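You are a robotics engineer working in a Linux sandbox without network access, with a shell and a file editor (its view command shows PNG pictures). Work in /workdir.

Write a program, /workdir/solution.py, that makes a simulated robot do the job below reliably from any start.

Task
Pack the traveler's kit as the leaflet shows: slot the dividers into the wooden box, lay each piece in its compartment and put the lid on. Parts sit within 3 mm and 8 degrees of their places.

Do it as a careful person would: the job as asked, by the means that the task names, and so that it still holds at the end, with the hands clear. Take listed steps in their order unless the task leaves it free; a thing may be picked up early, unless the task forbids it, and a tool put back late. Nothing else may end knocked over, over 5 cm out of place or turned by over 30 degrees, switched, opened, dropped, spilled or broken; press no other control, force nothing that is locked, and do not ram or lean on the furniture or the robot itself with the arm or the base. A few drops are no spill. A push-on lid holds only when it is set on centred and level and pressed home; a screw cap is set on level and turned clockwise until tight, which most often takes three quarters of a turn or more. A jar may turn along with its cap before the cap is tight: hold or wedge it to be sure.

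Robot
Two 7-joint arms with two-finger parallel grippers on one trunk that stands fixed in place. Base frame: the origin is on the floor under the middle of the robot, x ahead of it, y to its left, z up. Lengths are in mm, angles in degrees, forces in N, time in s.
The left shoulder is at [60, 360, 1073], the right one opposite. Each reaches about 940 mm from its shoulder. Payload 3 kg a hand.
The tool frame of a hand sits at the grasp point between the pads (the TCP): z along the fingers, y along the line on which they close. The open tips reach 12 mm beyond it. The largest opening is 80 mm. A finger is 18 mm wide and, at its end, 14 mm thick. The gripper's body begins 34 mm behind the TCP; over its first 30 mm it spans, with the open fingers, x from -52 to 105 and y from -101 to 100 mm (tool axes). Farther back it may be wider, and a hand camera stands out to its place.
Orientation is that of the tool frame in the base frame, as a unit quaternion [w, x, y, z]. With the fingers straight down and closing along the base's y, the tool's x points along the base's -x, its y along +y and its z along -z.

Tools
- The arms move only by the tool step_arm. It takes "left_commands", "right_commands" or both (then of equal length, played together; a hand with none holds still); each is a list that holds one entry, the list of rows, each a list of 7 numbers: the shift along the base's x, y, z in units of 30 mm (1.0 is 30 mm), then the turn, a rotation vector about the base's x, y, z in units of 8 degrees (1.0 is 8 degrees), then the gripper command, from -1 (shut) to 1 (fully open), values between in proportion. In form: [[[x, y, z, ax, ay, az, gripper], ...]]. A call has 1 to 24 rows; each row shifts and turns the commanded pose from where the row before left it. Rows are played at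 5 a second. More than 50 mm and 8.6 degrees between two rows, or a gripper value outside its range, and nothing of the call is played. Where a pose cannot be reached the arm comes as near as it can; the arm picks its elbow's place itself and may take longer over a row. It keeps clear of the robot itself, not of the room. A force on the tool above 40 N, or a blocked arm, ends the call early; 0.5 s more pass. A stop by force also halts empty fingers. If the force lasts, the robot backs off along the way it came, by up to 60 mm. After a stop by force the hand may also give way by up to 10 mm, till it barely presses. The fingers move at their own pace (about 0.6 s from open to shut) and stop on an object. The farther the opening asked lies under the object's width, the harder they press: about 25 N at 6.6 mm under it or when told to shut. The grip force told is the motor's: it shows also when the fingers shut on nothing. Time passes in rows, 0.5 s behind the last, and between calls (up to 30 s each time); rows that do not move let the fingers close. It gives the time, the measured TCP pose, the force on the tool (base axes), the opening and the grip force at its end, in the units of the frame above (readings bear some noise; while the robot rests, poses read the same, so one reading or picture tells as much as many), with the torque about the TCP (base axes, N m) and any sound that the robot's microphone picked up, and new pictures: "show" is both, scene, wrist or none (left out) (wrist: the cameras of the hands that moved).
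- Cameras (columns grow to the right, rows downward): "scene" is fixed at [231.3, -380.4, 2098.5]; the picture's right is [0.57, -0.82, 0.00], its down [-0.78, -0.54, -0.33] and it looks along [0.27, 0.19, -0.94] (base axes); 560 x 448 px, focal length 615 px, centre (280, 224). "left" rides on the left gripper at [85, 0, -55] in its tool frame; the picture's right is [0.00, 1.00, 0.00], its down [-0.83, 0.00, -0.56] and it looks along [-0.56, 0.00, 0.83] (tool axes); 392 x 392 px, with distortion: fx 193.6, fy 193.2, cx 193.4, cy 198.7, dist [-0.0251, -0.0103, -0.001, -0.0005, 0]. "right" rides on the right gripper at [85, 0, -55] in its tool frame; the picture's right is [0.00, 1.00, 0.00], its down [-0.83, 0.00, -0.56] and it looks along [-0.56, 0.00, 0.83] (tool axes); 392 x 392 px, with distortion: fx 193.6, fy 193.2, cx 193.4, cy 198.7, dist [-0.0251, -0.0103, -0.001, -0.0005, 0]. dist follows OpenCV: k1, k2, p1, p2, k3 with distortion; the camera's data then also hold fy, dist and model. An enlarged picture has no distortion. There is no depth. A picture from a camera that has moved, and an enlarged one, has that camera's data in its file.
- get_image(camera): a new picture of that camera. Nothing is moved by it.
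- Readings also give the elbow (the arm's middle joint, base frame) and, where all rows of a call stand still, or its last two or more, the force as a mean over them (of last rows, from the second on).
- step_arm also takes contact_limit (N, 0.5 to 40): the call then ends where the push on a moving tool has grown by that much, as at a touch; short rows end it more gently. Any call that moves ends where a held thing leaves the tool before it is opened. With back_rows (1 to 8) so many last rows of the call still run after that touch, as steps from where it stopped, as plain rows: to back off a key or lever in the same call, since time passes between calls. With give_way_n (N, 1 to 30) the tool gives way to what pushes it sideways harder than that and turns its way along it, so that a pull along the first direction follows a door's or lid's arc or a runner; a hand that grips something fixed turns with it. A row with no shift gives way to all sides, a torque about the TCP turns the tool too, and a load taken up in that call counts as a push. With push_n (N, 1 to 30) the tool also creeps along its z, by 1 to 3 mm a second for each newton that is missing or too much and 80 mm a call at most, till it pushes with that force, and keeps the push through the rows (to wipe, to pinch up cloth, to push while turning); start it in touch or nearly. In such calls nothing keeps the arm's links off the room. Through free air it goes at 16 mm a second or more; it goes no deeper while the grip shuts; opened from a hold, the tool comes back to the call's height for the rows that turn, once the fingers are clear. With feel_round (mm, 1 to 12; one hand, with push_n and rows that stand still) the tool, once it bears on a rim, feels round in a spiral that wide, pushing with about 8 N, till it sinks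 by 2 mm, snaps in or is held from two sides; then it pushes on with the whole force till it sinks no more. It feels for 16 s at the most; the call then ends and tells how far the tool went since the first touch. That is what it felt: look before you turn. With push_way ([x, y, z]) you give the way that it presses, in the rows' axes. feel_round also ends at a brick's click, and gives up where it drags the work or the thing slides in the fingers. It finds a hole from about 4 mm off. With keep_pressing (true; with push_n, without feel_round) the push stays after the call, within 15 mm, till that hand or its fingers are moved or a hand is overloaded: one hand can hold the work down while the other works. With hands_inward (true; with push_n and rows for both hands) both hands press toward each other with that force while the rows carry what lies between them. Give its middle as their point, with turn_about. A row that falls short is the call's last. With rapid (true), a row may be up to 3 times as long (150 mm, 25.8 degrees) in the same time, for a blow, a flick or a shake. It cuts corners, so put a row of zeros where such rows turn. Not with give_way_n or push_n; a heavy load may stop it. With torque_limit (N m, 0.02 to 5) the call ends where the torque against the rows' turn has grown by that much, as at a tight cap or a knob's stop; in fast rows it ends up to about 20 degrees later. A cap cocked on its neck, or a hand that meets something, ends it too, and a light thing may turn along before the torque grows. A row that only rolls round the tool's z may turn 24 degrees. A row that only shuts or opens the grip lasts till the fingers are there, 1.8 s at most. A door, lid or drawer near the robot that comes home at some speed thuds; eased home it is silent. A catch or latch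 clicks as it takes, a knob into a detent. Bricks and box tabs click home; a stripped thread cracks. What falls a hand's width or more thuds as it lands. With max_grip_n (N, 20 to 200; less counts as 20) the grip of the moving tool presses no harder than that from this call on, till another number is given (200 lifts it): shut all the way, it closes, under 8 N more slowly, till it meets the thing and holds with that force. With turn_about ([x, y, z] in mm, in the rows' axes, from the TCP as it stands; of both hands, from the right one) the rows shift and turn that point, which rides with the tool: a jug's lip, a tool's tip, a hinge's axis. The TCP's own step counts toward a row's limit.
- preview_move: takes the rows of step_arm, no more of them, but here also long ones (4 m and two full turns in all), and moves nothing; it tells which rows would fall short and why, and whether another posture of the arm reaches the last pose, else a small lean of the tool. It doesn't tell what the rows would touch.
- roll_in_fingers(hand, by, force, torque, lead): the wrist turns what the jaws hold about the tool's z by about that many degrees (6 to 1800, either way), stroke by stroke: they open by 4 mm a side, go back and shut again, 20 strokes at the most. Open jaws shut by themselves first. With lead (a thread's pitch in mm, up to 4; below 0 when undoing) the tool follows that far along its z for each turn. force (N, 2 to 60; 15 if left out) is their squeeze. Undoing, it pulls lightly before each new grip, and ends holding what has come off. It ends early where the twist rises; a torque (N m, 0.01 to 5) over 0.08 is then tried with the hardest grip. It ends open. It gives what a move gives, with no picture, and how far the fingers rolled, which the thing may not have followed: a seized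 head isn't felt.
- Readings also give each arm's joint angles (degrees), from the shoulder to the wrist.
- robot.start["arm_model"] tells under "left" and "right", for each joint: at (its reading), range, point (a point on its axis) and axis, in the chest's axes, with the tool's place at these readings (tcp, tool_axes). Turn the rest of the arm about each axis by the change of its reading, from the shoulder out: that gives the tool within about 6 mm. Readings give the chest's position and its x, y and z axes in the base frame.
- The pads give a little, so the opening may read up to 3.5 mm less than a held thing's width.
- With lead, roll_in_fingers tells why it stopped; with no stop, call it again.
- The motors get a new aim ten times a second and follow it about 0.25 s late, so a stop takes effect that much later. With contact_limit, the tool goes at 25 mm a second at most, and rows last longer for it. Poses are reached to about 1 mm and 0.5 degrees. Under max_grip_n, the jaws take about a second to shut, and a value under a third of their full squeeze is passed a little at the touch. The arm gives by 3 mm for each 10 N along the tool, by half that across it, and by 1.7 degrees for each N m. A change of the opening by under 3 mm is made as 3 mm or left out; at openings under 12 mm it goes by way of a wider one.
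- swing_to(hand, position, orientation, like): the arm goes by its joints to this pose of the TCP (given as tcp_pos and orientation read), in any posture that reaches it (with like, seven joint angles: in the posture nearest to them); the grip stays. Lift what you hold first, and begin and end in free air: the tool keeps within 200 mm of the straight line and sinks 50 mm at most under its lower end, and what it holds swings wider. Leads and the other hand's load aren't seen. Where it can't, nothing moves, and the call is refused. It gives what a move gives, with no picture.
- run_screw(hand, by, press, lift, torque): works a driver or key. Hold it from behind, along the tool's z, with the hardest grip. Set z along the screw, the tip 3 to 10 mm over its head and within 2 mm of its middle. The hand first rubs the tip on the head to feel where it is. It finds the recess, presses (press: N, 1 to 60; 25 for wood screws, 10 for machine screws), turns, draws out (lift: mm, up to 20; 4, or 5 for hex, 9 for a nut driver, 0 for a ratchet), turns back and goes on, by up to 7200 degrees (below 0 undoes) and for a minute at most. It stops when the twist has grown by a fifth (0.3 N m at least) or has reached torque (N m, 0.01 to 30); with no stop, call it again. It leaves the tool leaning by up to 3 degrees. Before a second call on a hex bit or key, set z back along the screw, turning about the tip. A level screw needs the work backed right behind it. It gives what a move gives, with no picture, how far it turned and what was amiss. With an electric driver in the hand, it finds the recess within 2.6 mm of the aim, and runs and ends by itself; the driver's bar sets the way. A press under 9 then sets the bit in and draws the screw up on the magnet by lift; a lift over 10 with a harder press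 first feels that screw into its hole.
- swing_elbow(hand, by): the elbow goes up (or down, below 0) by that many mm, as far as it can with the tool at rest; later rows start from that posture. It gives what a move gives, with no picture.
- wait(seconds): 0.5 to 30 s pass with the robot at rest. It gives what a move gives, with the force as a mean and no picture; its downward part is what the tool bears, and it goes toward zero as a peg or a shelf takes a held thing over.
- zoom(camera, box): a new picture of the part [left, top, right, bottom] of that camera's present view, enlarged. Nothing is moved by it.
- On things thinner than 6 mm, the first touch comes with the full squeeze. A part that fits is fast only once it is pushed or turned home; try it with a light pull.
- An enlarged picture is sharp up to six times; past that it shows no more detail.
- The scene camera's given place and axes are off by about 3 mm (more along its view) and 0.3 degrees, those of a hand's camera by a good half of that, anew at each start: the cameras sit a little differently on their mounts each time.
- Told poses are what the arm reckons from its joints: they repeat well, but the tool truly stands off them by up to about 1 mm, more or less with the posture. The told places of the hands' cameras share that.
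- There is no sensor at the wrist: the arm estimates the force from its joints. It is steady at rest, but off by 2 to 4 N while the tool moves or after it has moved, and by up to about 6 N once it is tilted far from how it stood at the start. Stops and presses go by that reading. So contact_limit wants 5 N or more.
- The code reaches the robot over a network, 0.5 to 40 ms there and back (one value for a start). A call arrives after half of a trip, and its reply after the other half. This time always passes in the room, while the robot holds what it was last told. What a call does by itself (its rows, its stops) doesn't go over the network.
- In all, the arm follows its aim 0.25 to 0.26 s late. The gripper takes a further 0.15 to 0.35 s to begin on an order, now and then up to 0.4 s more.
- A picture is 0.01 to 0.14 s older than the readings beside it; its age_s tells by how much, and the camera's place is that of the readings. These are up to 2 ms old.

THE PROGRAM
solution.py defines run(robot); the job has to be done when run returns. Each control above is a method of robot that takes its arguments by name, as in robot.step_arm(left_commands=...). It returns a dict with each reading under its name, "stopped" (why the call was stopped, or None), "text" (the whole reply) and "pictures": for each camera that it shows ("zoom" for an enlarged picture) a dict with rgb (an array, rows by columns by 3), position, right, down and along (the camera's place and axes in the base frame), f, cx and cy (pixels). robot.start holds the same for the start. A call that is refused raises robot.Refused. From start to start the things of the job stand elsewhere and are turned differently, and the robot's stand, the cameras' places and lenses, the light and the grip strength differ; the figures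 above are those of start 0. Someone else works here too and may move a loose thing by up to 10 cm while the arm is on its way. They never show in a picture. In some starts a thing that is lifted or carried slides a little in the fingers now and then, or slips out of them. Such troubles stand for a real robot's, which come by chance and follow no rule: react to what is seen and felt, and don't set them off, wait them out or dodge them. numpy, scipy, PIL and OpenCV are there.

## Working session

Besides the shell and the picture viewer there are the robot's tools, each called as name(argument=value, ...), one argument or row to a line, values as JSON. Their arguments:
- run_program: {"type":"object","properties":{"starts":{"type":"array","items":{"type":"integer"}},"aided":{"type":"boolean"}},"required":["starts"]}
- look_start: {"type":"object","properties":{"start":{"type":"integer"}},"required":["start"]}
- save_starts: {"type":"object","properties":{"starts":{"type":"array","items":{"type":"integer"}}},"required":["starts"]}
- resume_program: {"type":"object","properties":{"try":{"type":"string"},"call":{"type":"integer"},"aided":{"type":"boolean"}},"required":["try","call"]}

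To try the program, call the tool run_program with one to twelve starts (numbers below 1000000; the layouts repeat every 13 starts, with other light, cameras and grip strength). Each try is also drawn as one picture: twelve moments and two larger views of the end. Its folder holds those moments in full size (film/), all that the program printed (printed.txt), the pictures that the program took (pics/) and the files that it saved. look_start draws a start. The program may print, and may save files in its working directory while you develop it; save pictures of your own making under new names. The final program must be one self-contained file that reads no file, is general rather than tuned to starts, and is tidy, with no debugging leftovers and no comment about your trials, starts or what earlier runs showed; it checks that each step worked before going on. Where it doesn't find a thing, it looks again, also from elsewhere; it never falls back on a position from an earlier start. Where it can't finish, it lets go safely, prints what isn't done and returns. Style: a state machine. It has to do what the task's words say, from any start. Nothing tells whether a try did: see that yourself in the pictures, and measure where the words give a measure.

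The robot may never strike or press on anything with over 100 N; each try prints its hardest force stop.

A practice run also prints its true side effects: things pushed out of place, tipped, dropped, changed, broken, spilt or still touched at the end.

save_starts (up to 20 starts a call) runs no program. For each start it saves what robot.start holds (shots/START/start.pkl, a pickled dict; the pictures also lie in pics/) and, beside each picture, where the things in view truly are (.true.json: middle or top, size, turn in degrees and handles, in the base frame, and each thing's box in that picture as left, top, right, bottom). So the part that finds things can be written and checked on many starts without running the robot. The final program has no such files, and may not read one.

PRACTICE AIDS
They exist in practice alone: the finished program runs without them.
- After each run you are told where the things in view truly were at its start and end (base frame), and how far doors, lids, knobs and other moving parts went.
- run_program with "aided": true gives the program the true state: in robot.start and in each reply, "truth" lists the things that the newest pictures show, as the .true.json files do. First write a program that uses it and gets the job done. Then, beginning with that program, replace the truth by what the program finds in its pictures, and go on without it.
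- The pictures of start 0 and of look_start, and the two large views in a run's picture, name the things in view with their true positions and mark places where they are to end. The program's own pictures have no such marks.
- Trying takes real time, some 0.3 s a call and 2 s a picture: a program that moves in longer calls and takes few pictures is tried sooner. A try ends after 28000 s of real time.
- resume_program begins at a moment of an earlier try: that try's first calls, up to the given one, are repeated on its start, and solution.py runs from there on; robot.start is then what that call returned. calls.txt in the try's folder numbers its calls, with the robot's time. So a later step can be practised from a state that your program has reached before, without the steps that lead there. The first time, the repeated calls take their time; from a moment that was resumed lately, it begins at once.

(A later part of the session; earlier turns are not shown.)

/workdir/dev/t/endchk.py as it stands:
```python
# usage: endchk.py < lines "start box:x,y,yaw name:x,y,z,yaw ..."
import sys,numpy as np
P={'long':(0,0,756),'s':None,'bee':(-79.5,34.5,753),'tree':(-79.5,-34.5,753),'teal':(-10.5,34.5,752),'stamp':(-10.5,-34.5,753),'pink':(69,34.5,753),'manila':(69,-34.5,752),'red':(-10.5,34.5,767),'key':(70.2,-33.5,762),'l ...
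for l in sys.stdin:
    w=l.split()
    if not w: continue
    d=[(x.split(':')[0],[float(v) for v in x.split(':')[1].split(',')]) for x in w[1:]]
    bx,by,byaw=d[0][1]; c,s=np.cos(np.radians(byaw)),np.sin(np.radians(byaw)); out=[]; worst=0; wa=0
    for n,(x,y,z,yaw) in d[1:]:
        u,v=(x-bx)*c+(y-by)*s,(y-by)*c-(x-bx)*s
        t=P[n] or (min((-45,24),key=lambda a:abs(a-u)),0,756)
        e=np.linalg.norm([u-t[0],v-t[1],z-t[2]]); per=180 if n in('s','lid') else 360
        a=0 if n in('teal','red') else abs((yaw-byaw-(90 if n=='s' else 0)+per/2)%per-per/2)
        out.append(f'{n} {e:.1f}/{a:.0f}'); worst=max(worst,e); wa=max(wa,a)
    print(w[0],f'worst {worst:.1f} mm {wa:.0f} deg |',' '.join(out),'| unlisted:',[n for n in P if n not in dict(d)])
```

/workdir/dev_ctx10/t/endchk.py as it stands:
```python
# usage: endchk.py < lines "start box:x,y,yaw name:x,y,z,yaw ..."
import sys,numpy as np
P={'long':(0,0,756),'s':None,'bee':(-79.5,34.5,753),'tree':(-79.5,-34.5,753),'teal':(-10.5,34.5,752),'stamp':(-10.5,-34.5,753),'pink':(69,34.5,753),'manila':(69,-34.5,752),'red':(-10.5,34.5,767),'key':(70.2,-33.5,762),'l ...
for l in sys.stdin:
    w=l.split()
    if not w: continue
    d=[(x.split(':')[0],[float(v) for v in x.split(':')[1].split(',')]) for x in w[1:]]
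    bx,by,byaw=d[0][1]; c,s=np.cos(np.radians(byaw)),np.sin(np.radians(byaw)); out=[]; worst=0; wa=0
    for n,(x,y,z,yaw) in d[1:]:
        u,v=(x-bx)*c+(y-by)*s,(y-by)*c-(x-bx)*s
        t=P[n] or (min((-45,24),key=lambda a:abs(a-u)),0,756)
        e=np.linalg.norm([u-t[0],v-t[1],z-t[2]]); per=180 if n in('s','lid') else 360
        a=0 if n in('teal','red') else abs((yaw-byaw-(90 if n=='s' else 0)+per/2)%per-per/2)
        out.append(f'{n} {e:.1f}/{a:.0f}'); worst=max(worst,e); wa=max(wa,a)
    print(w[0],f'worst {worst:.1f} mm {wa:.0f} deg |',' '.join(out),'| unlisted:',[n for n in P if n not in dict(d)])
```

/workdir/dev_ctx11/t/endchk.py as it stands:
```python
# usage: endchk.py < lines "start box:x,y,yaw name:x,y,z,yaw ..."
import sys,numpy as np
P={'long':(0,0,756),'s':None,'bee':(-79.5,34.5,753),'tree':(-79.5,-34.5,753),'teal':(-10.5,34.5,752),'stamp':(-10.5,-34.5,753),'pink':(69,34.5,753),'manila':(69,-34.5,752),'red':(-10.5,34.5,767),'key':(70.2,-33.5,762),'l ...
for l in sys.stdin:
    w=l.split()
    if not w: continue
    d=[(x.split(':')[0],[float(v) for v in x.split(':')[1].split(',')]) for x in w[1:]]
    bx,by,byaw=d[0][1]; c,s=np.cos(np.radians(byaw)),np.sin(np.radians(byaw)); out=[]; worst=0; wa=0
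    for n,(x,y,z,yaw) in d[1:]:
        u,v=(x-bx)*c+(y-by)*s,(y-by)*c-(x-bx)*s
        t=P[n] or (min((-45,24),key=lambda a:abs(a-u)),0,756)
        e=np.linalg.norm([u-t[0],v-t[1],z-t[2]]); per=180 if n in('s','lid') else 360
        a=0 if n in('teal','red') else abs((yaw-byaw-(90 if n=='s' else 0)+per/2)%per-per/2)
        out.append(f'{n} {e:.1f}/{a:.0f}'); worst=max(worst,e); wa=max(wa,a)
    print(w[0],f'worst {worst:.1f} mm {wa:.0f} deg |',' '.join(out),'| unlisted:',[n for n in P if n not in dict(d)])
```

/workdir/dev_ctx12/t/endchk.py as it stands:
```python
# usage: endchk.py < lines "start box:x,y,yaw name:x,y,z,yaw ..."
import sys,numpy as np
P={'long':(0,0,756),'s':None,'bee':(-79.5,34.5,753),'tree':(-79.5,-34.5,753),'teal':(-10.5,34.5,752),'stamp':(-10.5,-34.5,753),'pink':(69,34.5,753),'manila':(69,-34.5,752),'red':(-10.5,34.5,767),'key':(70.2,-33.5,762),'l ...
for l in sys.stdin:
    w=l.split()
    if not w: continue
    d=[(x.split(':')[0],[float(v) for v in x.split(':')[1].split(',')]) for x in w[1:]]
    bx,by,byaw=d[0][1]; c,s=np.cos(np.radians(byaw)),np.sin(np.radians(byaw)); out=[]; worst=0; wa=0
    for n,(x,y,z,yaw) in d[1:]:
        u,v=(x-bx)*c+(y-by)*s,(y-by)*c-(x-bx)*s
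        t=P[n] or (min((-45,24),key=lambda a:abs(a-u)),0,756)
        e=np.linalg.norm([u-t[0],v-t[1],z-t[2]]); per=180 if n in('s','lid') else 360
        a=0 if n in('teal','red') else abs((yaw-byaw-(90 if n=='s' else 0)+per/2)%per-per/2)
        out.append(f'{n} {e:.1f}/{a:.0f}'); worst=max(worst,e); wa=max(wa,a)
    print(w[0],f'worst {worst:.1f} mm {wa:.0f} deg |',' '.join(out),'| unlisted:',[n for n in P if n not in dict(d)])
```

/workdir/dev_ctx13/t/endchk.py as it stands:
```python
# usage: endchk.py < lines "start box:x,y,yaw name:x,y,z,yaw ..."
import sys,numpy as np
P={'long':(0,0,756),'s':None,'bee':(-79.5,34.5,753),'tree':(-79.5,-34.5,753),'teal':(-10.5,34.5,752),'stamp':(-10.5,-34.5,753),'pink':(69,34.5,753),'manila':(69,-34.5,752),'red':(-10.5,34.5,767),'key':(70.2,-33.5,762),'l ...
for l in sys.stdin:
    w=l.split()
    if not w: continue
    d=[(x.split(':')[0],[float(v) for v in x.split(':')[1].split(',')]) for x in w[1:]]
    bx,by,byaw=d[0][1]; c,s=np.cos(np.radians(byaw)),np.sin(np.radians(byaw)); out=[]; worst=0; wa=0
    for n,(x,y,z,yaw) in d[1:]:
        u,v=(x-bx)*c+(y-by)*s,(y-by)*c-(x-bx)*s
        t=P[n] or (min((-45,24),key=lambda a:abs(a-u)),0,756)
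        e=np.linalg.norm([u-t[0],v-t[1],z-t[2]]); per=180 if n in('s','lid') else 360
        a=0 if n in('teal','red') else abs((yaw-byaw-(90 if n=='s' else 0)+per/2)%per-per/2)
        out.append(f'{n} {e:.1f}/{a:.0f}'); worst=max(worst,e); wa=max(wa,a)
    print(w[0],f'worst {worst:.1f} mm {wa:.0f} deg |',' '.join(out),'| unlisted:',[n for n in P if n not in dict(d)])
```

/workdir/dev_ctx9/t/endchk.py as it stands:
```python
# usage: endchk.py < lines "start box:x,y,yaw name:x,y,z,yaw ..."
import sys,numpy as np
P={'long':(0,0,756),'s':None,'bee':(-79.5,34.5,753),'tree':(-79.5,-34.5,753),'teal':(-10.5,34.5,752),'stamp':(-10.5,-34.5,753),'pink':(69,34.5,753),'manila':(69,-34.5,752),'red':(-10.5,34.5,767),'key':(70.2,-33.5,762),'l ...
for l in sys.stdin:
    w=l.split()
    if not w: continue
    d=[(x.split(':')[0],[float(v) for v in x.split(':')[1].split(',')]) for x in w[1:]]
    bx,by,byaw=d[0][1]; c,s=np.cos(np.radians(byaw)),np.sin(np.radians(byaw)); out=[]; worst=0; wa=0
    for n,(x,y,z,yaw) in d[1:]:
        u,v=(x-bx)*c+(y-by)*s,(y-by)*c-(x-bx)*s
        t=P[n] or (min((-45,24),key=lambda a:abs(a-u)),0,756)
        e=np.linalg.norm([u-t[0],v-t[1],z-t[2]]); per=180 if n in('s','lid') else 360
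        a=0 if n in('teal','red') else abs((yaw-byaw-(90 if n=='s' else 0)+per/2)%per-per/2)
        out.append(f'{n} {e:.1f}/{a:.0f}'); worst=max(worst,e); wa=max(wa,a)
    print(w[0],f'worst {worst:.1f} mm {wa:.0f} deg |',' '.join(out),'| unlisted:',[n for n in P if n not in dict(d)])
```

run_program(
  starts=[2002,2003,2004,2005,2006,2007,2008],
)

```text
start 2002: the program ran to its end; ended at 754 s after 614 calls; force stops 0; side effects: none; picture: runs/059_start2002/film.png
truly, at the start (base frame, mm): keepsake box middle [772.0, -143.0, 760.0], turned -89.0 degrees; long divider middle [668.0, 153.0, 755.0], turned -99.0 degrees; short divider middle [601.0, 164.0, 755.0], turned -99.0 degrees; short divider middle [634.0, 158.0, 755.0], turned -99.0 degrees; bee seal tin middle [771.0, -343.0, 748.0], turned 51.0 degrees; tree seal tin middle [694.0, -400.0, 748.0], turned 107.0 degrees; teal washi tape middle [836.0, -382.0, 747.0], turned -91.0 degrees; postage stamp box middle [629.0, -236.0, 748.0], turned -45.0 degrees; pink ticket bundle middle [592.0, -390.0, 748.0], turned 144.0 degrees; manila tag bundle middle [644.0, -482.0, 747.0], turned 40.0 degrees; red washi tape middle [806.0, -471.0, 747.0], turned -8.0 degrees; little brass key middle [615.0, -28.0, 753.0], turned -84.0 degrees; keepsake box lid middle [825.0, 128.0, 756.0], turned -89.0 degrees; key rest middle [613.0, -27.0, 745.0], turned -84.0 degrees; divider rest middle [634.0, 158.0, 746.0], turned -99.0 degrees; teal box left front ear middle [607.0, 387.0, 741.0], turned to -0.0 degrees (shut 90.0, open 0.0)
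truly, at the end (base frame, mm): keepsake box middle [742.0, -123.0, 760.0], turned -89.0 degrees; long divider middle [741.0, -123.0, 756.0], turned -89.0 degrees; short divider middle [741.0, -78.0, 756.0], turned -179.0 degrees; short divider middle [742.0, -147.0, 756.0], turned -179.0 degrees; bee seal tin middle [775.0, -43.0, 753.0], turned -89.0 degrees; tree seal tin middle [706.0, -43.0, 753.0], turned -89.0 degrees; teal washi tape middle [776.0, -112.0, 752.0], turned -178.0 degrees; postage stamp box middle [707.0, -113.0, 753.0], turned -89.0 degrees; pink ticket bundle middle [777.0, -191.0, 753.0], turned -89.0 degrees; manila tag bundle middle [709.0, -193.0, 752.0], turned -89.0 degrees; red washi tape middle [777.0, -113.0, 767.0], turned -156.0 degrees; little brass key middle [710.0, -194.0, 762.0], turned -89.0 degrees; keepsake box lid middle [742.0, -123.0, 790.0], turned -89.0 degrees; teal box left front ear middle [607.0, 387.0, 741.0], turned to -0.0 degrees (shut 90.0, open 0.0); teal box left side middle [606.0, 489.0, 741.0], turned to 0.0 degrees (shut 90.0, open 0.0); teal box left back ear middle [607.0, 590.0, 741.0], turned to 0.0 degrees (shut 90.0, open 0.0)
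truly, parts that move: teal box left front ear turns from 90 (shut) to 0 (open) degrees: -0 at the start, -0 to -0 on the way, -0 at the end; teal box left side turns from 90 (shut) to 0 (open) degrees: 0 at the start, 0 to 0 on the way, 0 at the end; teal box left back ear turns from 90 (shut) to 0 (open) degrees: 0 at the start, 0 to 0 on the way, 0 at the end; teal box inner wall turns from 90 (shut) to 0 (open) degrees: -0 at the start, -0 to -0 on the way, -0 at the end; teal box wall top turns from 90 (shut) to 0 (open) degrees: -0 at the start, -0 to -0 on the way, -0 at the end

start 2003: the program ran to its end; ended at 839 s after 674 calls; force stops 0; side effects: none; picture: runs/059_start2003/film.png
truly, at the start (base frame, mm): keepsake box middle [795.0, -131.0, 760.0], turned -92.0 degrees; long divider middle [671.0, 136.0, 755.0], turned -79.0 degrees; short divider middle [605.0, 123.0, 755.0], turned -79.0 degrees; short divider middle [638.0, 130.0, 755.0], turned -79.0 degrees; bee seal tin middle [896.0, -335.0, 748.0], turned 111.0 degrees; tree seal tin middle [833.0, -459.0, 748.0], turned 161.0 degrees; teal washi tape middle [913.0, -122.0, 747.0], turned 162.0 degrees; postage stamp box middle [613.0, -37.0, 748.0], turned -133.0 degrees; pink ticket bundle middle [627.0, -424.0, 748.0], turned 36.0 degrees; manila tag bundle middle [781.0, -364.0, 747.0], turned -44.0 degrees; red washi tape middle [600.0, -257.0, 747.0], turned -128.0 degrees; little brass key middle [671.0, -240.0, 753.0], turned -73.0 degrees; keepsake box lid middle [824.0, 148.0, 756.0], turned -105.0 degrees; key rest middle [670.0, -239.0, 745.0], turned -73.0 degrees; divider rest middle [638.0, 130.0, 746.0], turned -79.0 degrees; teal box left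 front ear middle [607.0, 387.0, 741.0], turned to -0.0 degrees (shut 90.0, open 0.0)
truly, at the end (base frame, mm): keepsake box middle [702.0, -68.0, 760.0], turned -37.0 degrees; long divider middle [702.0, -69.0, 756.0], turned -37.0 degrees; short divider middle [667.0, -41.0, 756.0], turned -127.0 degrees; short divider middle [721.0, -83.0, 756.0], turned -127.0 degrees; bee seal tin middle [662.0, 7.0, 753.0], turned -37.0 degrees; tree seal tin middle [618.0, -48.0, 753.0], turned -38.0 degrees; postage stamp box middle [673.0, -89.0, 753.0], turned -37.0 degrees; manila tag bundle middle [737.0, -138.0, 752.0], turned -37.0 degrees; red washi tape middle [715.0, -35.0, 767.0], turned -165.0 degrees; little brass key middle [737.0, -138.0, 762.0], turned -37.0 degrees; keepsake box lid middle [702.0, -69.0, 790.0], turned -37.0 degrees; key rest middle [670.0, -239.0, 745.0], turned -73.0 degrees; teal box left front ear middle [607.0, 387.0, 741.0], turned to -0.0 degrees (shut 90.0, open 0.0); teal box left side middle [606.0, 489.0, 741.0], turned to 0.0 degrees (shut 90.0, open 0.0); teal box left back ear middle [607.0, 590.0, 741.0], turned to 0.0 degrees (shut 90.0, open 0.0); teal box front wall middle [735.0, 387.0, 741.0], turned to -0.0 degrees (shut 90.0, open 0.0)
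truly, parts that move: teal box left front ear turns from 90 (shut) to 0 (open) degrees: -0 at the start, -0 to -0 on the way, -0 at the end; teal box left side turns from 90 (shut) to 0 (open) degrees: 0 at the start, 0 to 0 on the way, 0 at the end; teal box inner wall turns from 90 (shut) to 0 (open) degrees: -0 at the start, -0 to -0 on the way, -0 at the end; teal box wall top turns from 90 (shut) to 0 (open) degrees: -0 at the start, -0 to -0 on the way, -0 at the end; teal box left back ear turns from 90 (shut) to 0 (open) degrees: 0 at the start, 0 to 0 on the way, 0 at the end; teal box front wall turns from 90 (shut) to 0 (open) degrees: -0 at the start, -0 to -0 on the way, -0 at the end
Setback: the fingers found no stamp box.

start 2004: the program ran to its end; ended at 774 s after 634 calls; force stops 0; side effects: none; picture: runs/059_start2004/film.png
truly, at the start (base frame, mm): keepsake box middle [824.0, -139.0, 760.0], turned -89.0 degrees; long divider middle [657.0, 49.0, 755.0], turned -89.0 degrees; short divider middle [589.0, 48.0, 755.0], turned -89.0 degrees; short divider middle [623.0, 49.0, 755.0], turned -89.0 degrees; bee seal tin middle [709.0, -136.0, 748.0], turned -69.0 degrees; tree seal tin middle [594.0, -492.0, 748.0], turned -32.0 degrees; teal washi tape middle [810.0, -453.0, 747.0], turned 35.0 degrees; postage stamp box middle [596.0, -247.0, 748.0], turned 171.0 degrees; pink ticket bundle middle [643.0, -368.0, 748.0], turned -115.0 degrees; manila tag bundle middle [781.0, -342.0, 747.0], turned -58.0 degrees; red washi tape middle [852.0, -318.0, 747.0], turned -6.0 degrees; little brass key middle [587.0, -153.0, 753.0], turned -98.0 degrees; keepsake box lid middle [786.0, 132.0, 756.0], turned -102.0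 degrees; divider rest middle [623.0, 49.0, 746.0], turned -89.0 degrees; key rest middle [586.0, -152.0, 745.0], turned -98.0 degrees; teal box left front ear middle [607.0, 387.0, 741.0], turned to -0.0 degrees (shut 90.0, open 0.0)
truly, at the end (base frame, mm): keepsake box middle [746.0, -138.0, 760.0], turned -90.0 degrees; long divider middle [745.0, -138.0, 756.0], turned -90.0 degrees; short divider middle [746.0, -162.0, 756.0], turned -180.0 degrees; short divider middle [745.0, -93.0, 756.0], turned -180.0 degrees; bee seal tin middle [779.0, -59.0, 753.0], turned -90.0 degrees; teal washi tape middle [780.0, -128.0, 752.0], turned -130.0 degrees; postage stamp box middle [711.0, -128.0, 753.0], turned -90.0 degrees; pink ticket bundle middle [780.0, -206.0, 753.0], turned -90.0 degrees; manila tag bundle middle [712.0, -208.0, 752.0], turned -90.0 degrees; red washi tape middle [780.0, -128.0, 767.0], turned -95.0 degrees; little brass key middle [713.0, -208.0, 762.0], turned -90.0 degrees; keepsake box lid middle [746.0, -138.0, 790.0], turned -90.0 degrees; key rest middle [586.0, -152.0, 745.0], turned -98.0 degrees; teal box left front ear middle [607.0, 387.0, 741.0], turned to -0.0 degrees (shut 90.0, open 0.0); teal box left side middle [606.0, 489.0, 741.0], turned to 0.0 degrees (shut 90.0, open 0.0); teal box left back ear middle [607.0, 590.0, 741.0], turned to 0.0 degrees (shut 90.0, open 0.0)
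truly, parts that move: teal box left front ear turns from 90 (shut) to 0 (open) degrees: -0 at the start, -0 to -0 on the way, -0 at the end; teal box left side turns from 90 (shut) to 0 (open) degrees: 0 at the start, 0 to 0 on the way, 0 at the end; teal box left back ear turns from 90 (shut) to 0 (open) degrees: 0 at the start, 0 to 0 on the way, 0 at the end; teal box inner wall turns from 90 (shut) to 0 (open) degrees: -0 at the start, -0 to -0 on the way, -0 at the end; teal box wall top turns from 90 (shut) to 0 (open) degrees: -0 at the start, -0 to -0 on the way, -0 at the end
Setback: the held thing slipped out of the fingers.

start 2005: the program ran to its end; ended at 824 s after 650 calls; force stops 0; side effects: none; picture: runs/059_start2005/film.png
truly, at the start (base frame, mm): keepsake box middle [775.0, -130.0, 760.0], turned -90.0 degrees; long divider middle [667.0, 100.0, 755.0], turned -83.0 degrees; short divider middle [600.0, 92.0, 755.0], turned -83.0 degrees; short divider middle [634.0, 96.0, 755.0], turned -83.0 degrees; bee seal tin middle [902.0, -206.0, 748.0], turned -170.0 degrees; tree seal tin middle [643.0, -263.0, 748.0], turned -152.0 degrees; teal washi tape middle [916.0, -462.0, 747.0], turned -75.0 degrees; postage stamp box middle [790.0, -375.0, 748.0], turned -126.0 degrees; pink ticket bundle middle [647.0, -409.0, 748.0], turned -55.0 degrees; manila tag bundle middle [857.0, -303.0, 747.0], turned 94.0 degrees; red washi tape middle [778.0, -442.0, 747.0], turned 156.0 degrees; little brass key middle [605.0, -123.0, 753.0], turned -56.0 degrees; keepsake box lid middle [799.0, 139.0, 756.0], turned -89.0 degrees; divider rest middle [634.0, 96.0, 746.0], turned -83.0 degrees; teal box inner wall middle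 [735.0, 327.0, 741.0], turned to -0.0 degrees (shut 90.0, open 0.0); teal box wall top middle [735.0, 357.0, 741.0], turned to -0.0 degrees (shut 90.0, open 0.0)
truly, at the end (base frame, mm): keepsake box middle [751.0, -139.0, 760.0], turned -85.0 degrees; long divider middle [751.0, -139.0, 756.0], turned -85.0 degrees; short divider middle [753.0, -162.0, 756.0], turned -175.0 degrees; short divider middle [747.0, -94.0, 756.0], turned -175.0 degrees; bee seal tin middle [778.0, -57.0, 753.0], turned -86.0 degrees; tree seal tin middle [709.0, -62.0, 753.0], turned -85.0 degrees; postage stamp box middle [716.0, -131.0, 753.0], turned -85.0 degrees; manila tag bundle middle [723.0, -211.0, 752.0], turned -85.0 degrees; little brass key middle [723.0, -212.0, 762.0], turned -85.0 degrees; keepsake box lid middle [751.0, -138.0, 790.0], turned -85.0 degrees; teal box left front ear middle [607.0, 387.0, 741.0], turned to -0.0 degrees (shut 90.0, open 0.0); teal box left side middle [606.0, 489.0, 741.0], turned to 0.0 degrees (shut 90.0, open 0.0); key rest middle [604.0, -123.0, 745.0], turned -56.0 degrees; teal box left back ear middle [607.0, 590.0, 741.0], turned to 0.0 degrees (shut 90.0, open 0.0); teal box front wall middle [735.0, 387.0, 741.0], turned to -0.0 degrees (shut 90.0, open 0.0); teal box middle [735.0, 489.0, 741.0], turned 0.0 degrees
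truly, parts that move: teal box inner wall turns from 90 (shut) to 0 (open) degrees: -0 at the start, -0 to -0 on the way, -0 at the end; teal box wall top turns from 90 (shut) to 0 (open) degrees: -0 at the start, -0 to -0 on the way, -0 at the end; teal box left front ear turns from 90 (shut) to 0 (open) degrees: -0 at the start, -0 to -0 on the way, -0 at the end; teal box left side turns from 90 (shut) to 0 (open) degrees: 0 at the start, 0 to 0 on the way, 0 at the end; teal box left back ear turns from 90 (shut) to 0 (open) degrees: 0 at the start, 0 to 0 on the way, 0 at the end; teal box right front ear turns from 90 (shut) to 0 (open) degrees: -0 at the start, -0 to -0 on the way, -0 at the end; teal box front wall turns from 90 (shut) to 0 (open) degrees: -0 at the start, -0 to -0 on the way, -0 at the end
Setback: the fingers found no lid.

start 2006: the program ran to its end; ended at 803 s after 646 calls; force stops 0; side effects: none; picture: runs/059_start2006/film.png
truly, at the start (base frame, mm): keepsake box middle [740.0, -222.0, 760.0], turned -91.0 degrees; long divider middle [683.0, 70.0, 755.0], turned -88.0 degrees; short divider middle [615.0, 68.0, 755.0], turned -88.0 degrees; short divider middle [649.0, 69.0, 755.0], turned -88.0 degrees; bee seal tin middle [881.0, -251.0, 748.0], turned 26.0 degrees; tree seal tin middle [606.0, -402.0, 748.0], turned -94.0 degrees; teal washi tape middle [809.0, -517.0, 747.0], turned 174.0 degrees; postage stamp box middle [644.0, -583.0, 748.0], turned 174.0 degrees; pink ticket bundle middle [856.0, -423.0, 748.0], turned 136.0 degrees; manila tag bundle middle [683.0, -411.0, 747.0], turned 3.0 degrees; red washi tape middle [780.0, -452.0, 747.0], turned 159.0 degrees; little brass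 key middle [609.0, -237.0, 753.0], turned -112.0 degrees; keepsake box lid middle [823.0, 61.0, 756.0], turned -94.0 degrees; divider rest middle [649.0, 69.0, 746.0], turned -88.0 degrees; teal box left front ear middle [607.0, 287.0, 741.0], turned to -0.0 degrees (shut 90.0, open 0.0); teal box inner wall middle [735.0, 227.0, 741.0], turned to -0.0 degrees (shut 90.0, open 0.0)
truly, at the end (base frame, mm): keepsake box middle [741.0, -222.0, 760.0], turned -90.0 degrees; long divider middle [741.0, -223.0, 756.0], turned -90.0 degrees; short divider middle [741.0, -246.0, 756.0], turned 180.0 degrees; short divider middle [741.0, -178.0, 756.0], turned 180.0 degrees; bee seal tin middle [777.0, -144.0, 753.0], turned -91.0 degrees; pink ticket bundle middle [775.0, -293.0, 753.0], turned -91.0 degrees; little brass key middle [707.0, -293.0, 762.0], turned -90.0 degrees; keepsake box lid middle [742.0, -222.0, 790.0], turned -90.0 degrees; key rest middle [609.0, -235.0, 745.0], turned -112.0 degrees; teal box left side middle [606.0, 389.0, 741.0], turned to 0.0 degrees (shut 90.0, open 0.0); teal box left back ear middle [607.0, 490.0, 741.0], turned to 0.0 degrees (shut 90.0, open 0.0); teal box left front ear middle [607.0, 287.0, 741.0], turned to -0.0 degrees (shut 90.0, open 0.0); teal box left lid wing middle [616.0, 593.0, 741.0], turned to 0.0 degrees (shut 90.0, open 0.0); teal box middle [735.0, 389.0, 741.0], turned 0.0 degrees; teal box back wall middle [735.0, 491.0, 741.0], turned to -0.0 degrees (shut 90.0, open 0.0)
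truly, parts that move: teal box left front ear turns from 90 (shut) to 0 (open) degrees: -0 at the start, -0 to -0 on the way, -0 at the end; teal box inner wall turns from 90 (shut) to 0 (open) degrees: -0 at the start, -0 to -0 on the way, -0 at the end; teal box left side turns from 90 (shut) to 0 (open) degrees: 0 at the start, 0 to 0 on the way, 0 at the end; teal box left back ear turns from 90 (shut) to 0 (open) degrees: 0 at the start, 0 to 0 on the way, 0 at the end; teal box wall top turns from 90 (shut) to 0 (open) degrees: -0 at the start, -0 to -0 on the way, -0 at the end; teal box left lid wing turns from 90 (shut) to 0 (open) degrees: 0 at the start, 0 to 0 on the way, 0 at the end; teal box back wall turns from 90 (shut) to 0 (open) degrees: -0 at the start, -0 to -0 on the way, -0 at the end
Setback: the fingers found no bee tin.

start 2007: the program ran to its end; ended at 793 s after 668 calls; force stops 0; side effects: none; picture: runs/059_start2007/film.png
truly, at the start (base frame, mm): keepsake box middle [750.0, -150.0, 760.0], turned -93.0 degrees; long divider middle [688.0, 114.0, 755.0], turned -78.0 degrees; short divider middle [621.0, 100.0, 755.0], turned -78.0 degrees; short divider middle [654.0, 107.0, 755.0], turned -78.0 degrees; bee seal tin middle [882.0, -303.0, 748.0], turned -91.0 degrees; tree seal tin middle [715.0, -486.0, 748.0], turned -117.0 degrees; teal washi tape middle [647.0, -407.0, 747.0], turned -81.0 degrees; postage stamp box middle [867.0, -479.0, 748.0], turned 154.0 degrees; pink ticket bundle middle [629.0, -330.0, 748.0], turned 179.0 degrees; manila tag bundle middle [741.0, -406.0, 747.0], turned 152.0 degrees; red washi tape middle [727.0, -328.0, 747.0], turned 53.0 degrees; little brass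 key middle [593.0, -64.0, 753.0], turned -63.0 degrees; keepsake box lid middle [820.0, 151.0, 756.0], turned -90.0 degrees; key rest middle [591.0, -63.0, 745.0], turned -63.0 degrees; divider rest middle [654.0, 107.0, 746.0], turned -78.0 degrees; teal box left front ear middle [607.0, 387.0, 741.0], turned to -0.0 degrees (shut 90.0, open 0.0)
truly, at the end (base frame, mm): keepsake box middle [751.0, -149.0, 760.0], turned -93.0 degrees; long divider middle [750.0, -149.0, 756.0], turned -93.0 degrees; short divider middle [753.0, -104.0, 756.0], turned 177.0 degrees; short divider middle [749.0, -173.0, 756.0], turned 177.0 degrees; bee seal tin middle [788.0, -72.0, 753.0], turned -92.0 degrees; tree seal tin middle [721.0, -68.0, 753.0], turned -93.0 degrees; teal washi tape middle [786.0, -140.0, 752.0], turned -175.0 degrees; postage stamp box middle [717.0, -137.0, 753.0], turned -93.0 degrees; pink ticket bundle middle [781.0, -219.0, 753.0], turned -93.0 degrees; manila tag bundle middle [713.0, -217.0, 752.0], turned -93.0 degrees; red washi tape middle [785.0, -140.0, 767.0], turned 111.0 degrees; little brass key middle [713.0, -218.0, 762.0], turned -93.0 degrees; keepsake box lid middle [751.0, -149.0, 790.0], turned -93.0 degrees; teal box left front ear middle [607.0, 387.0, 741.0], turned to -0.0 degrees (shut 90.0, open 0.0); teal box left side middle [606.0, 489.0, 741.0], turned to 0.0 degrees (shut 90.0, open 0.0); teal box left back ear middle [607.0, 590.0, 741.0], turned to 0.0 degrees (shut 90.0, open 0.0)
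truly, parts that move: teal box left front ear turns from 90 (shut) to 0 (open) degrees: -0 at the start, -0 to -0 on the way, -0 at the end; teal box left side turns from 90 (shut) to 0 (open) degrees: 0 at the start, 0 to 0 on the way, 0 at the end; teal box left back ear turns from 90 (shut) to 0 (open) degrees: 0 at the start, 0 to 0 on the way, 0 at the end; teal box inner wall turns from 90 (shut) to 0 (open) degrees: -0 at the start, -0 to -0 on the way, -0 at the end; teal box wall top turns from 90 (shut) to 0 (open) degrees: -0 at the start, -0 to -0 on the way, -0 at the end
Setback: the fingers found no bee tin.

start 2008: the program ran to its end; ended at 748 s after 608 calls; force stops 0; side effects: none; picture: runs/059_start2008/film.png
truly, at the start (base frame, mm): keepsake box middle [779.0, -116.0, 760.0], turned -89.0 degrees; long divider middle [649.0, 148.0, 755.0], turned -95.0 degrees; short divider middle [581.0, 153.0, 755.0], turned -95.0 degrees; short divider middle [615.0, 150.0, 755.0], turned -95.0 degrees; bee seal tin middle [877.0, -448.0, 748.0], turned -18.0 degrees; tree seal tin middle [652.0, -458.0, 748.0], turned 31.0 degrees; teal washi tape middle [839.0, -312.0, 747.0], turned 142.0 degrees; postage stamp box middle [589.0, -70.0, 748.0], turned 90.0 degrees; pink ticket bundle middle [564.0, -194.0, 748.0], turned -109.0 degrees; manila tag bundle middle [763.0, -392.0, 747.0], turned 30.0 degrees; red washi tape middle [911.0, -113.0, 747.0], turned 125.0 degrees; little brass key middle [643.0, -159.0, 753.0], turned -80.0 degrees; keepsake box lid middle [805.0, 152.0, 756.0], turned -77.0 degrees; divider rest middle [615.0, 150.0, 746.0], turned -95.0 degrees; key rest middle [641.0, -158.0, 745.0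], turned -80.0 degrees; teal box inner wall middle [735.0, 327.0, 741.0], turned to -0.0 degrees (shut 90.0, open 0.0)
truly, at the end (base frame, mm): keepsake box middle [747.0, -116.0, 760.0], turned -81.0 degrees; long divider middle [746.0, -116.0, 756.0], turned -81.0 degrees; short divider middle [740.0, -72.0, 756.0], turned -171.0 degrees; short divider middle [751.0, -140.0, 756.0], turned -171.0 degrees; bee seal tin middle [767.0, -33.0, 753.0], turned -81.0 degrees; teal washi tape middle [779.0, -101.0, 752.0], turned 61.0 degrees; postage stamp box middle [711.0, -111.0, 753.0], turned -81.0 degrees; pink ticket bundle middle [792.0, -179.0, 753.0], turned -81.0 degrees; manila tag bundle middle [724.0, -190.0, 752.0], turned -81.0 degrees; red washi tape middle [779.0, -101.0, 767.0], turned 43.0 degrees; little brass key middle [724.0, -190.0, 762.0], turned -81.0 degrees; keepsake box lid middle [746.0, -117.0, 790.0], turned -81.0 degrees; teal box left front ear middle [607.0, 387.0, 741.0], turned to -0.0 degrees (shut 90.0, open 0.0); teal box left side middle [606.0, 489.0, 741.0], turned to 0.0 degrees (shut 90.0, open 0.0); key rest middle [641.0, -158.0, 745.0], turned -80.0 degrees; teal box front wall middle [735.0, 387.0, 741.0], turned to -0.0 degrees (shut 90.0, open 0.0)
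truly, parts that move: teal box inner wall turns from 90 (shut) to 0 (open) degrees: -0 at the start, -0 to -0 on the way, -0 at the end; teal box left front ear turns from 90 (shut) to 0 (open) degrees: -0 at the start, -0 to -0 on the way, -0 at the end; teal box left side turns from 90 (shut) to 0 (open) degrees: 0 at the start, 0 to 0 on the way, 0 at the end; teal box wall top turns from 90 (shut) to 0 (open) degrees: -0 at the start, -0 to -0 on the way, -0 at the end; teal box front wall turns from 90 (shut) to 0 (open) degrees: -0 at the start, -0 to -0 on the way, -0 at the end
```

```bash
cd /workdir; cp solution.py final_v2.py.txt; cat > dev/t/end059.txt <<'E'
2002 box:742,-123,-89 long:741,-123,756,-89 s:741,-78,756,-179 s:742,-147,756,-179 bee:775,-43,753,-89 tree:706,-43,753,-89 teal:776,-112,752,0 stamp:707,-113,753,-89 pink:777,-191,753,-89 manila:709,-193,752,-89 red:777,-113,767,0 key:710,-194,762,-89 lid:742,-123,790,-89
2003 box:702,-68,-37 long:702,-69,756,-37 s:667,-41,756,-127 s:721,-83,756,-127 bee:662,7,753,-37 tree:618,-48,753,-38 stamp:673,-89,753,-37 manila:737,-138,752,-37 red:715,-35,767,0 key:737,-138,762,-37 lid:702,-69,790,-37
2004 box:746,-138,-90 long:745,-138,756,-90 s:746,-162,756,-180 s:745,-93,756,-180 bee:779,-59,753,-90 teal:780,-128,752,0 stamp:711,-128,753,-90 pink:780,-206,753,-90 manila:712,-208,752,-90 red:780,-128,767,0 key:713,-208,762,-90 lid:746,-138,790,-90
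2005 box:751,-139,-85 long:751,-139,756,-85 s:753,-162,756,-175 s:747,-94,756,-175 bee:778,-57,753,-86 tree:709,-62,753,-85 stamp:716,-131,753,-85 manila:723,-211,752,-85 key:723,-212,762,-85 lid:751,-138,790,-85
2006 box:741,-222,-90 long:741,-223,756,-90 s:741,-246,756,180 s:741,-178,756,180 bee:777,-144,753,-91 pink:775,-293,753,-91 key:707,-293,762,-90 lid:742,-222,790,-90
2007 box:751,-149,-93 long:750,-149,756,-93 s:753,-104,756,177 s:749,-173,756,177 bee:788,-72,753,-92 tree:721,-68,753,-93 teal:786,-140,752,0 stamp:717,-137,753,-93 pink:781,-219,753,-93 manila:713,-217,752,-93 red:785,-140,767,0 key:713,-218,762,-93 lid:751,-149,790,-93
2008 box:747,-116,-81 long:746,-116,756,-81 s:740,-72,756,-171 s:751,-140,756,-171 bee:767,-33,753,-81 teal:779,-101,752,0 stamp:711,-111,753,-81 pink:792,-179,753,-81 manila:724,-190,752,-81 red:779,-101,767,0 key:724,-190,762,-81 lid:746,-117,790,-81
E
python3 dev/t/endchk.py < dev/t/end059.txt; ls runs/059_start2006 runs/059_start2006/film; ls runs/059_start2006/pics | wc -l
```

```text
2002 worst 1.3 mm 0 deg | long 1.0/0 s 0.2/0 s 0.4/0 bee 0.1/0 tree 1.1/0 teal 0.3/0 stamp 0.3/0 pink 0.8/0 manila 0.5/0 red 1.3/0 key 0.4/0 lid 0.0/0 | unlisted: []
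2003 worst 2.8 mm 1 deg | long 1.0/0 s 0.9/0 s 0.6/0 bee 2.8/0 tree 0.4/1 stamp 0.3/0 manila 1.1/0 red 1.1/0 key 1.3/0 lid 1.0/0 | unlisted: ['teal', 'pink']
2004 worst 1.6 mm 0 deg | long 1.0/0 s 0.0/0 s 1.0/0 bee 1.6/0 teal 0.7/0 stamp 0.7/0 pink 1.1/0 manila 1.1/0 red 0.7/0 key 0.5/0 lid 0.0/0 | unlisted: ['tree']
2005 worst 1.1 mm 1 deg | long 0.0/0 s 0.9/0 s 0.2/0 bee 0.5/1 tree 1.1/0 stamp 0.6/0 manila 0.4/0 key 0.8/0 lid 1.0/0 | unlisted: ['teal', 'pink', 'red']
2006 worst 2.1 mm 1 deg | long 1.0/0 s 0.0/0 s 1.0/0 bee 2.1/1 pink 2.1/1 key 0.9/0 lid 1.0/0 | unlisted: ['tree', 'teal', 'stamp', 'manila', 'red']
2007 worst 1.7 mm 1 deg | long 1.0/0 s 0.4/0 s 0.7/0 bee 1.7/1 tree 0.4/0 teal 0.3/0 stamp 0.3/0 pink 1.1/0 manila 0.9/0 red 1.1/0 key 1.1/0 lid 0.0/0 | unlisted: []
2008 worst 1.9 mm 0 deg | long 1.0/0 s 0.4/0 s 0.4/0 bee 1.9/0 teal 0.9/0 stamp 0.3/0 pink 0.3/0 manila 0.5/0 red 0.9/0 key 1.1/0 lid 1.4/0 | unlisted: ['tree']
runs/059_start2006:
calls.txt
film
film.png
pics
printed.txt
solution.py

runs/059_start2006/film:
00_0s.png
01_36s.png
02_66s.png
03_101s.png
04_144s.png
05_200s.png
06_252s.png
07_346s.png
08_478s.png
09_622s.png
10_692s.png
11_803s.png
270
```

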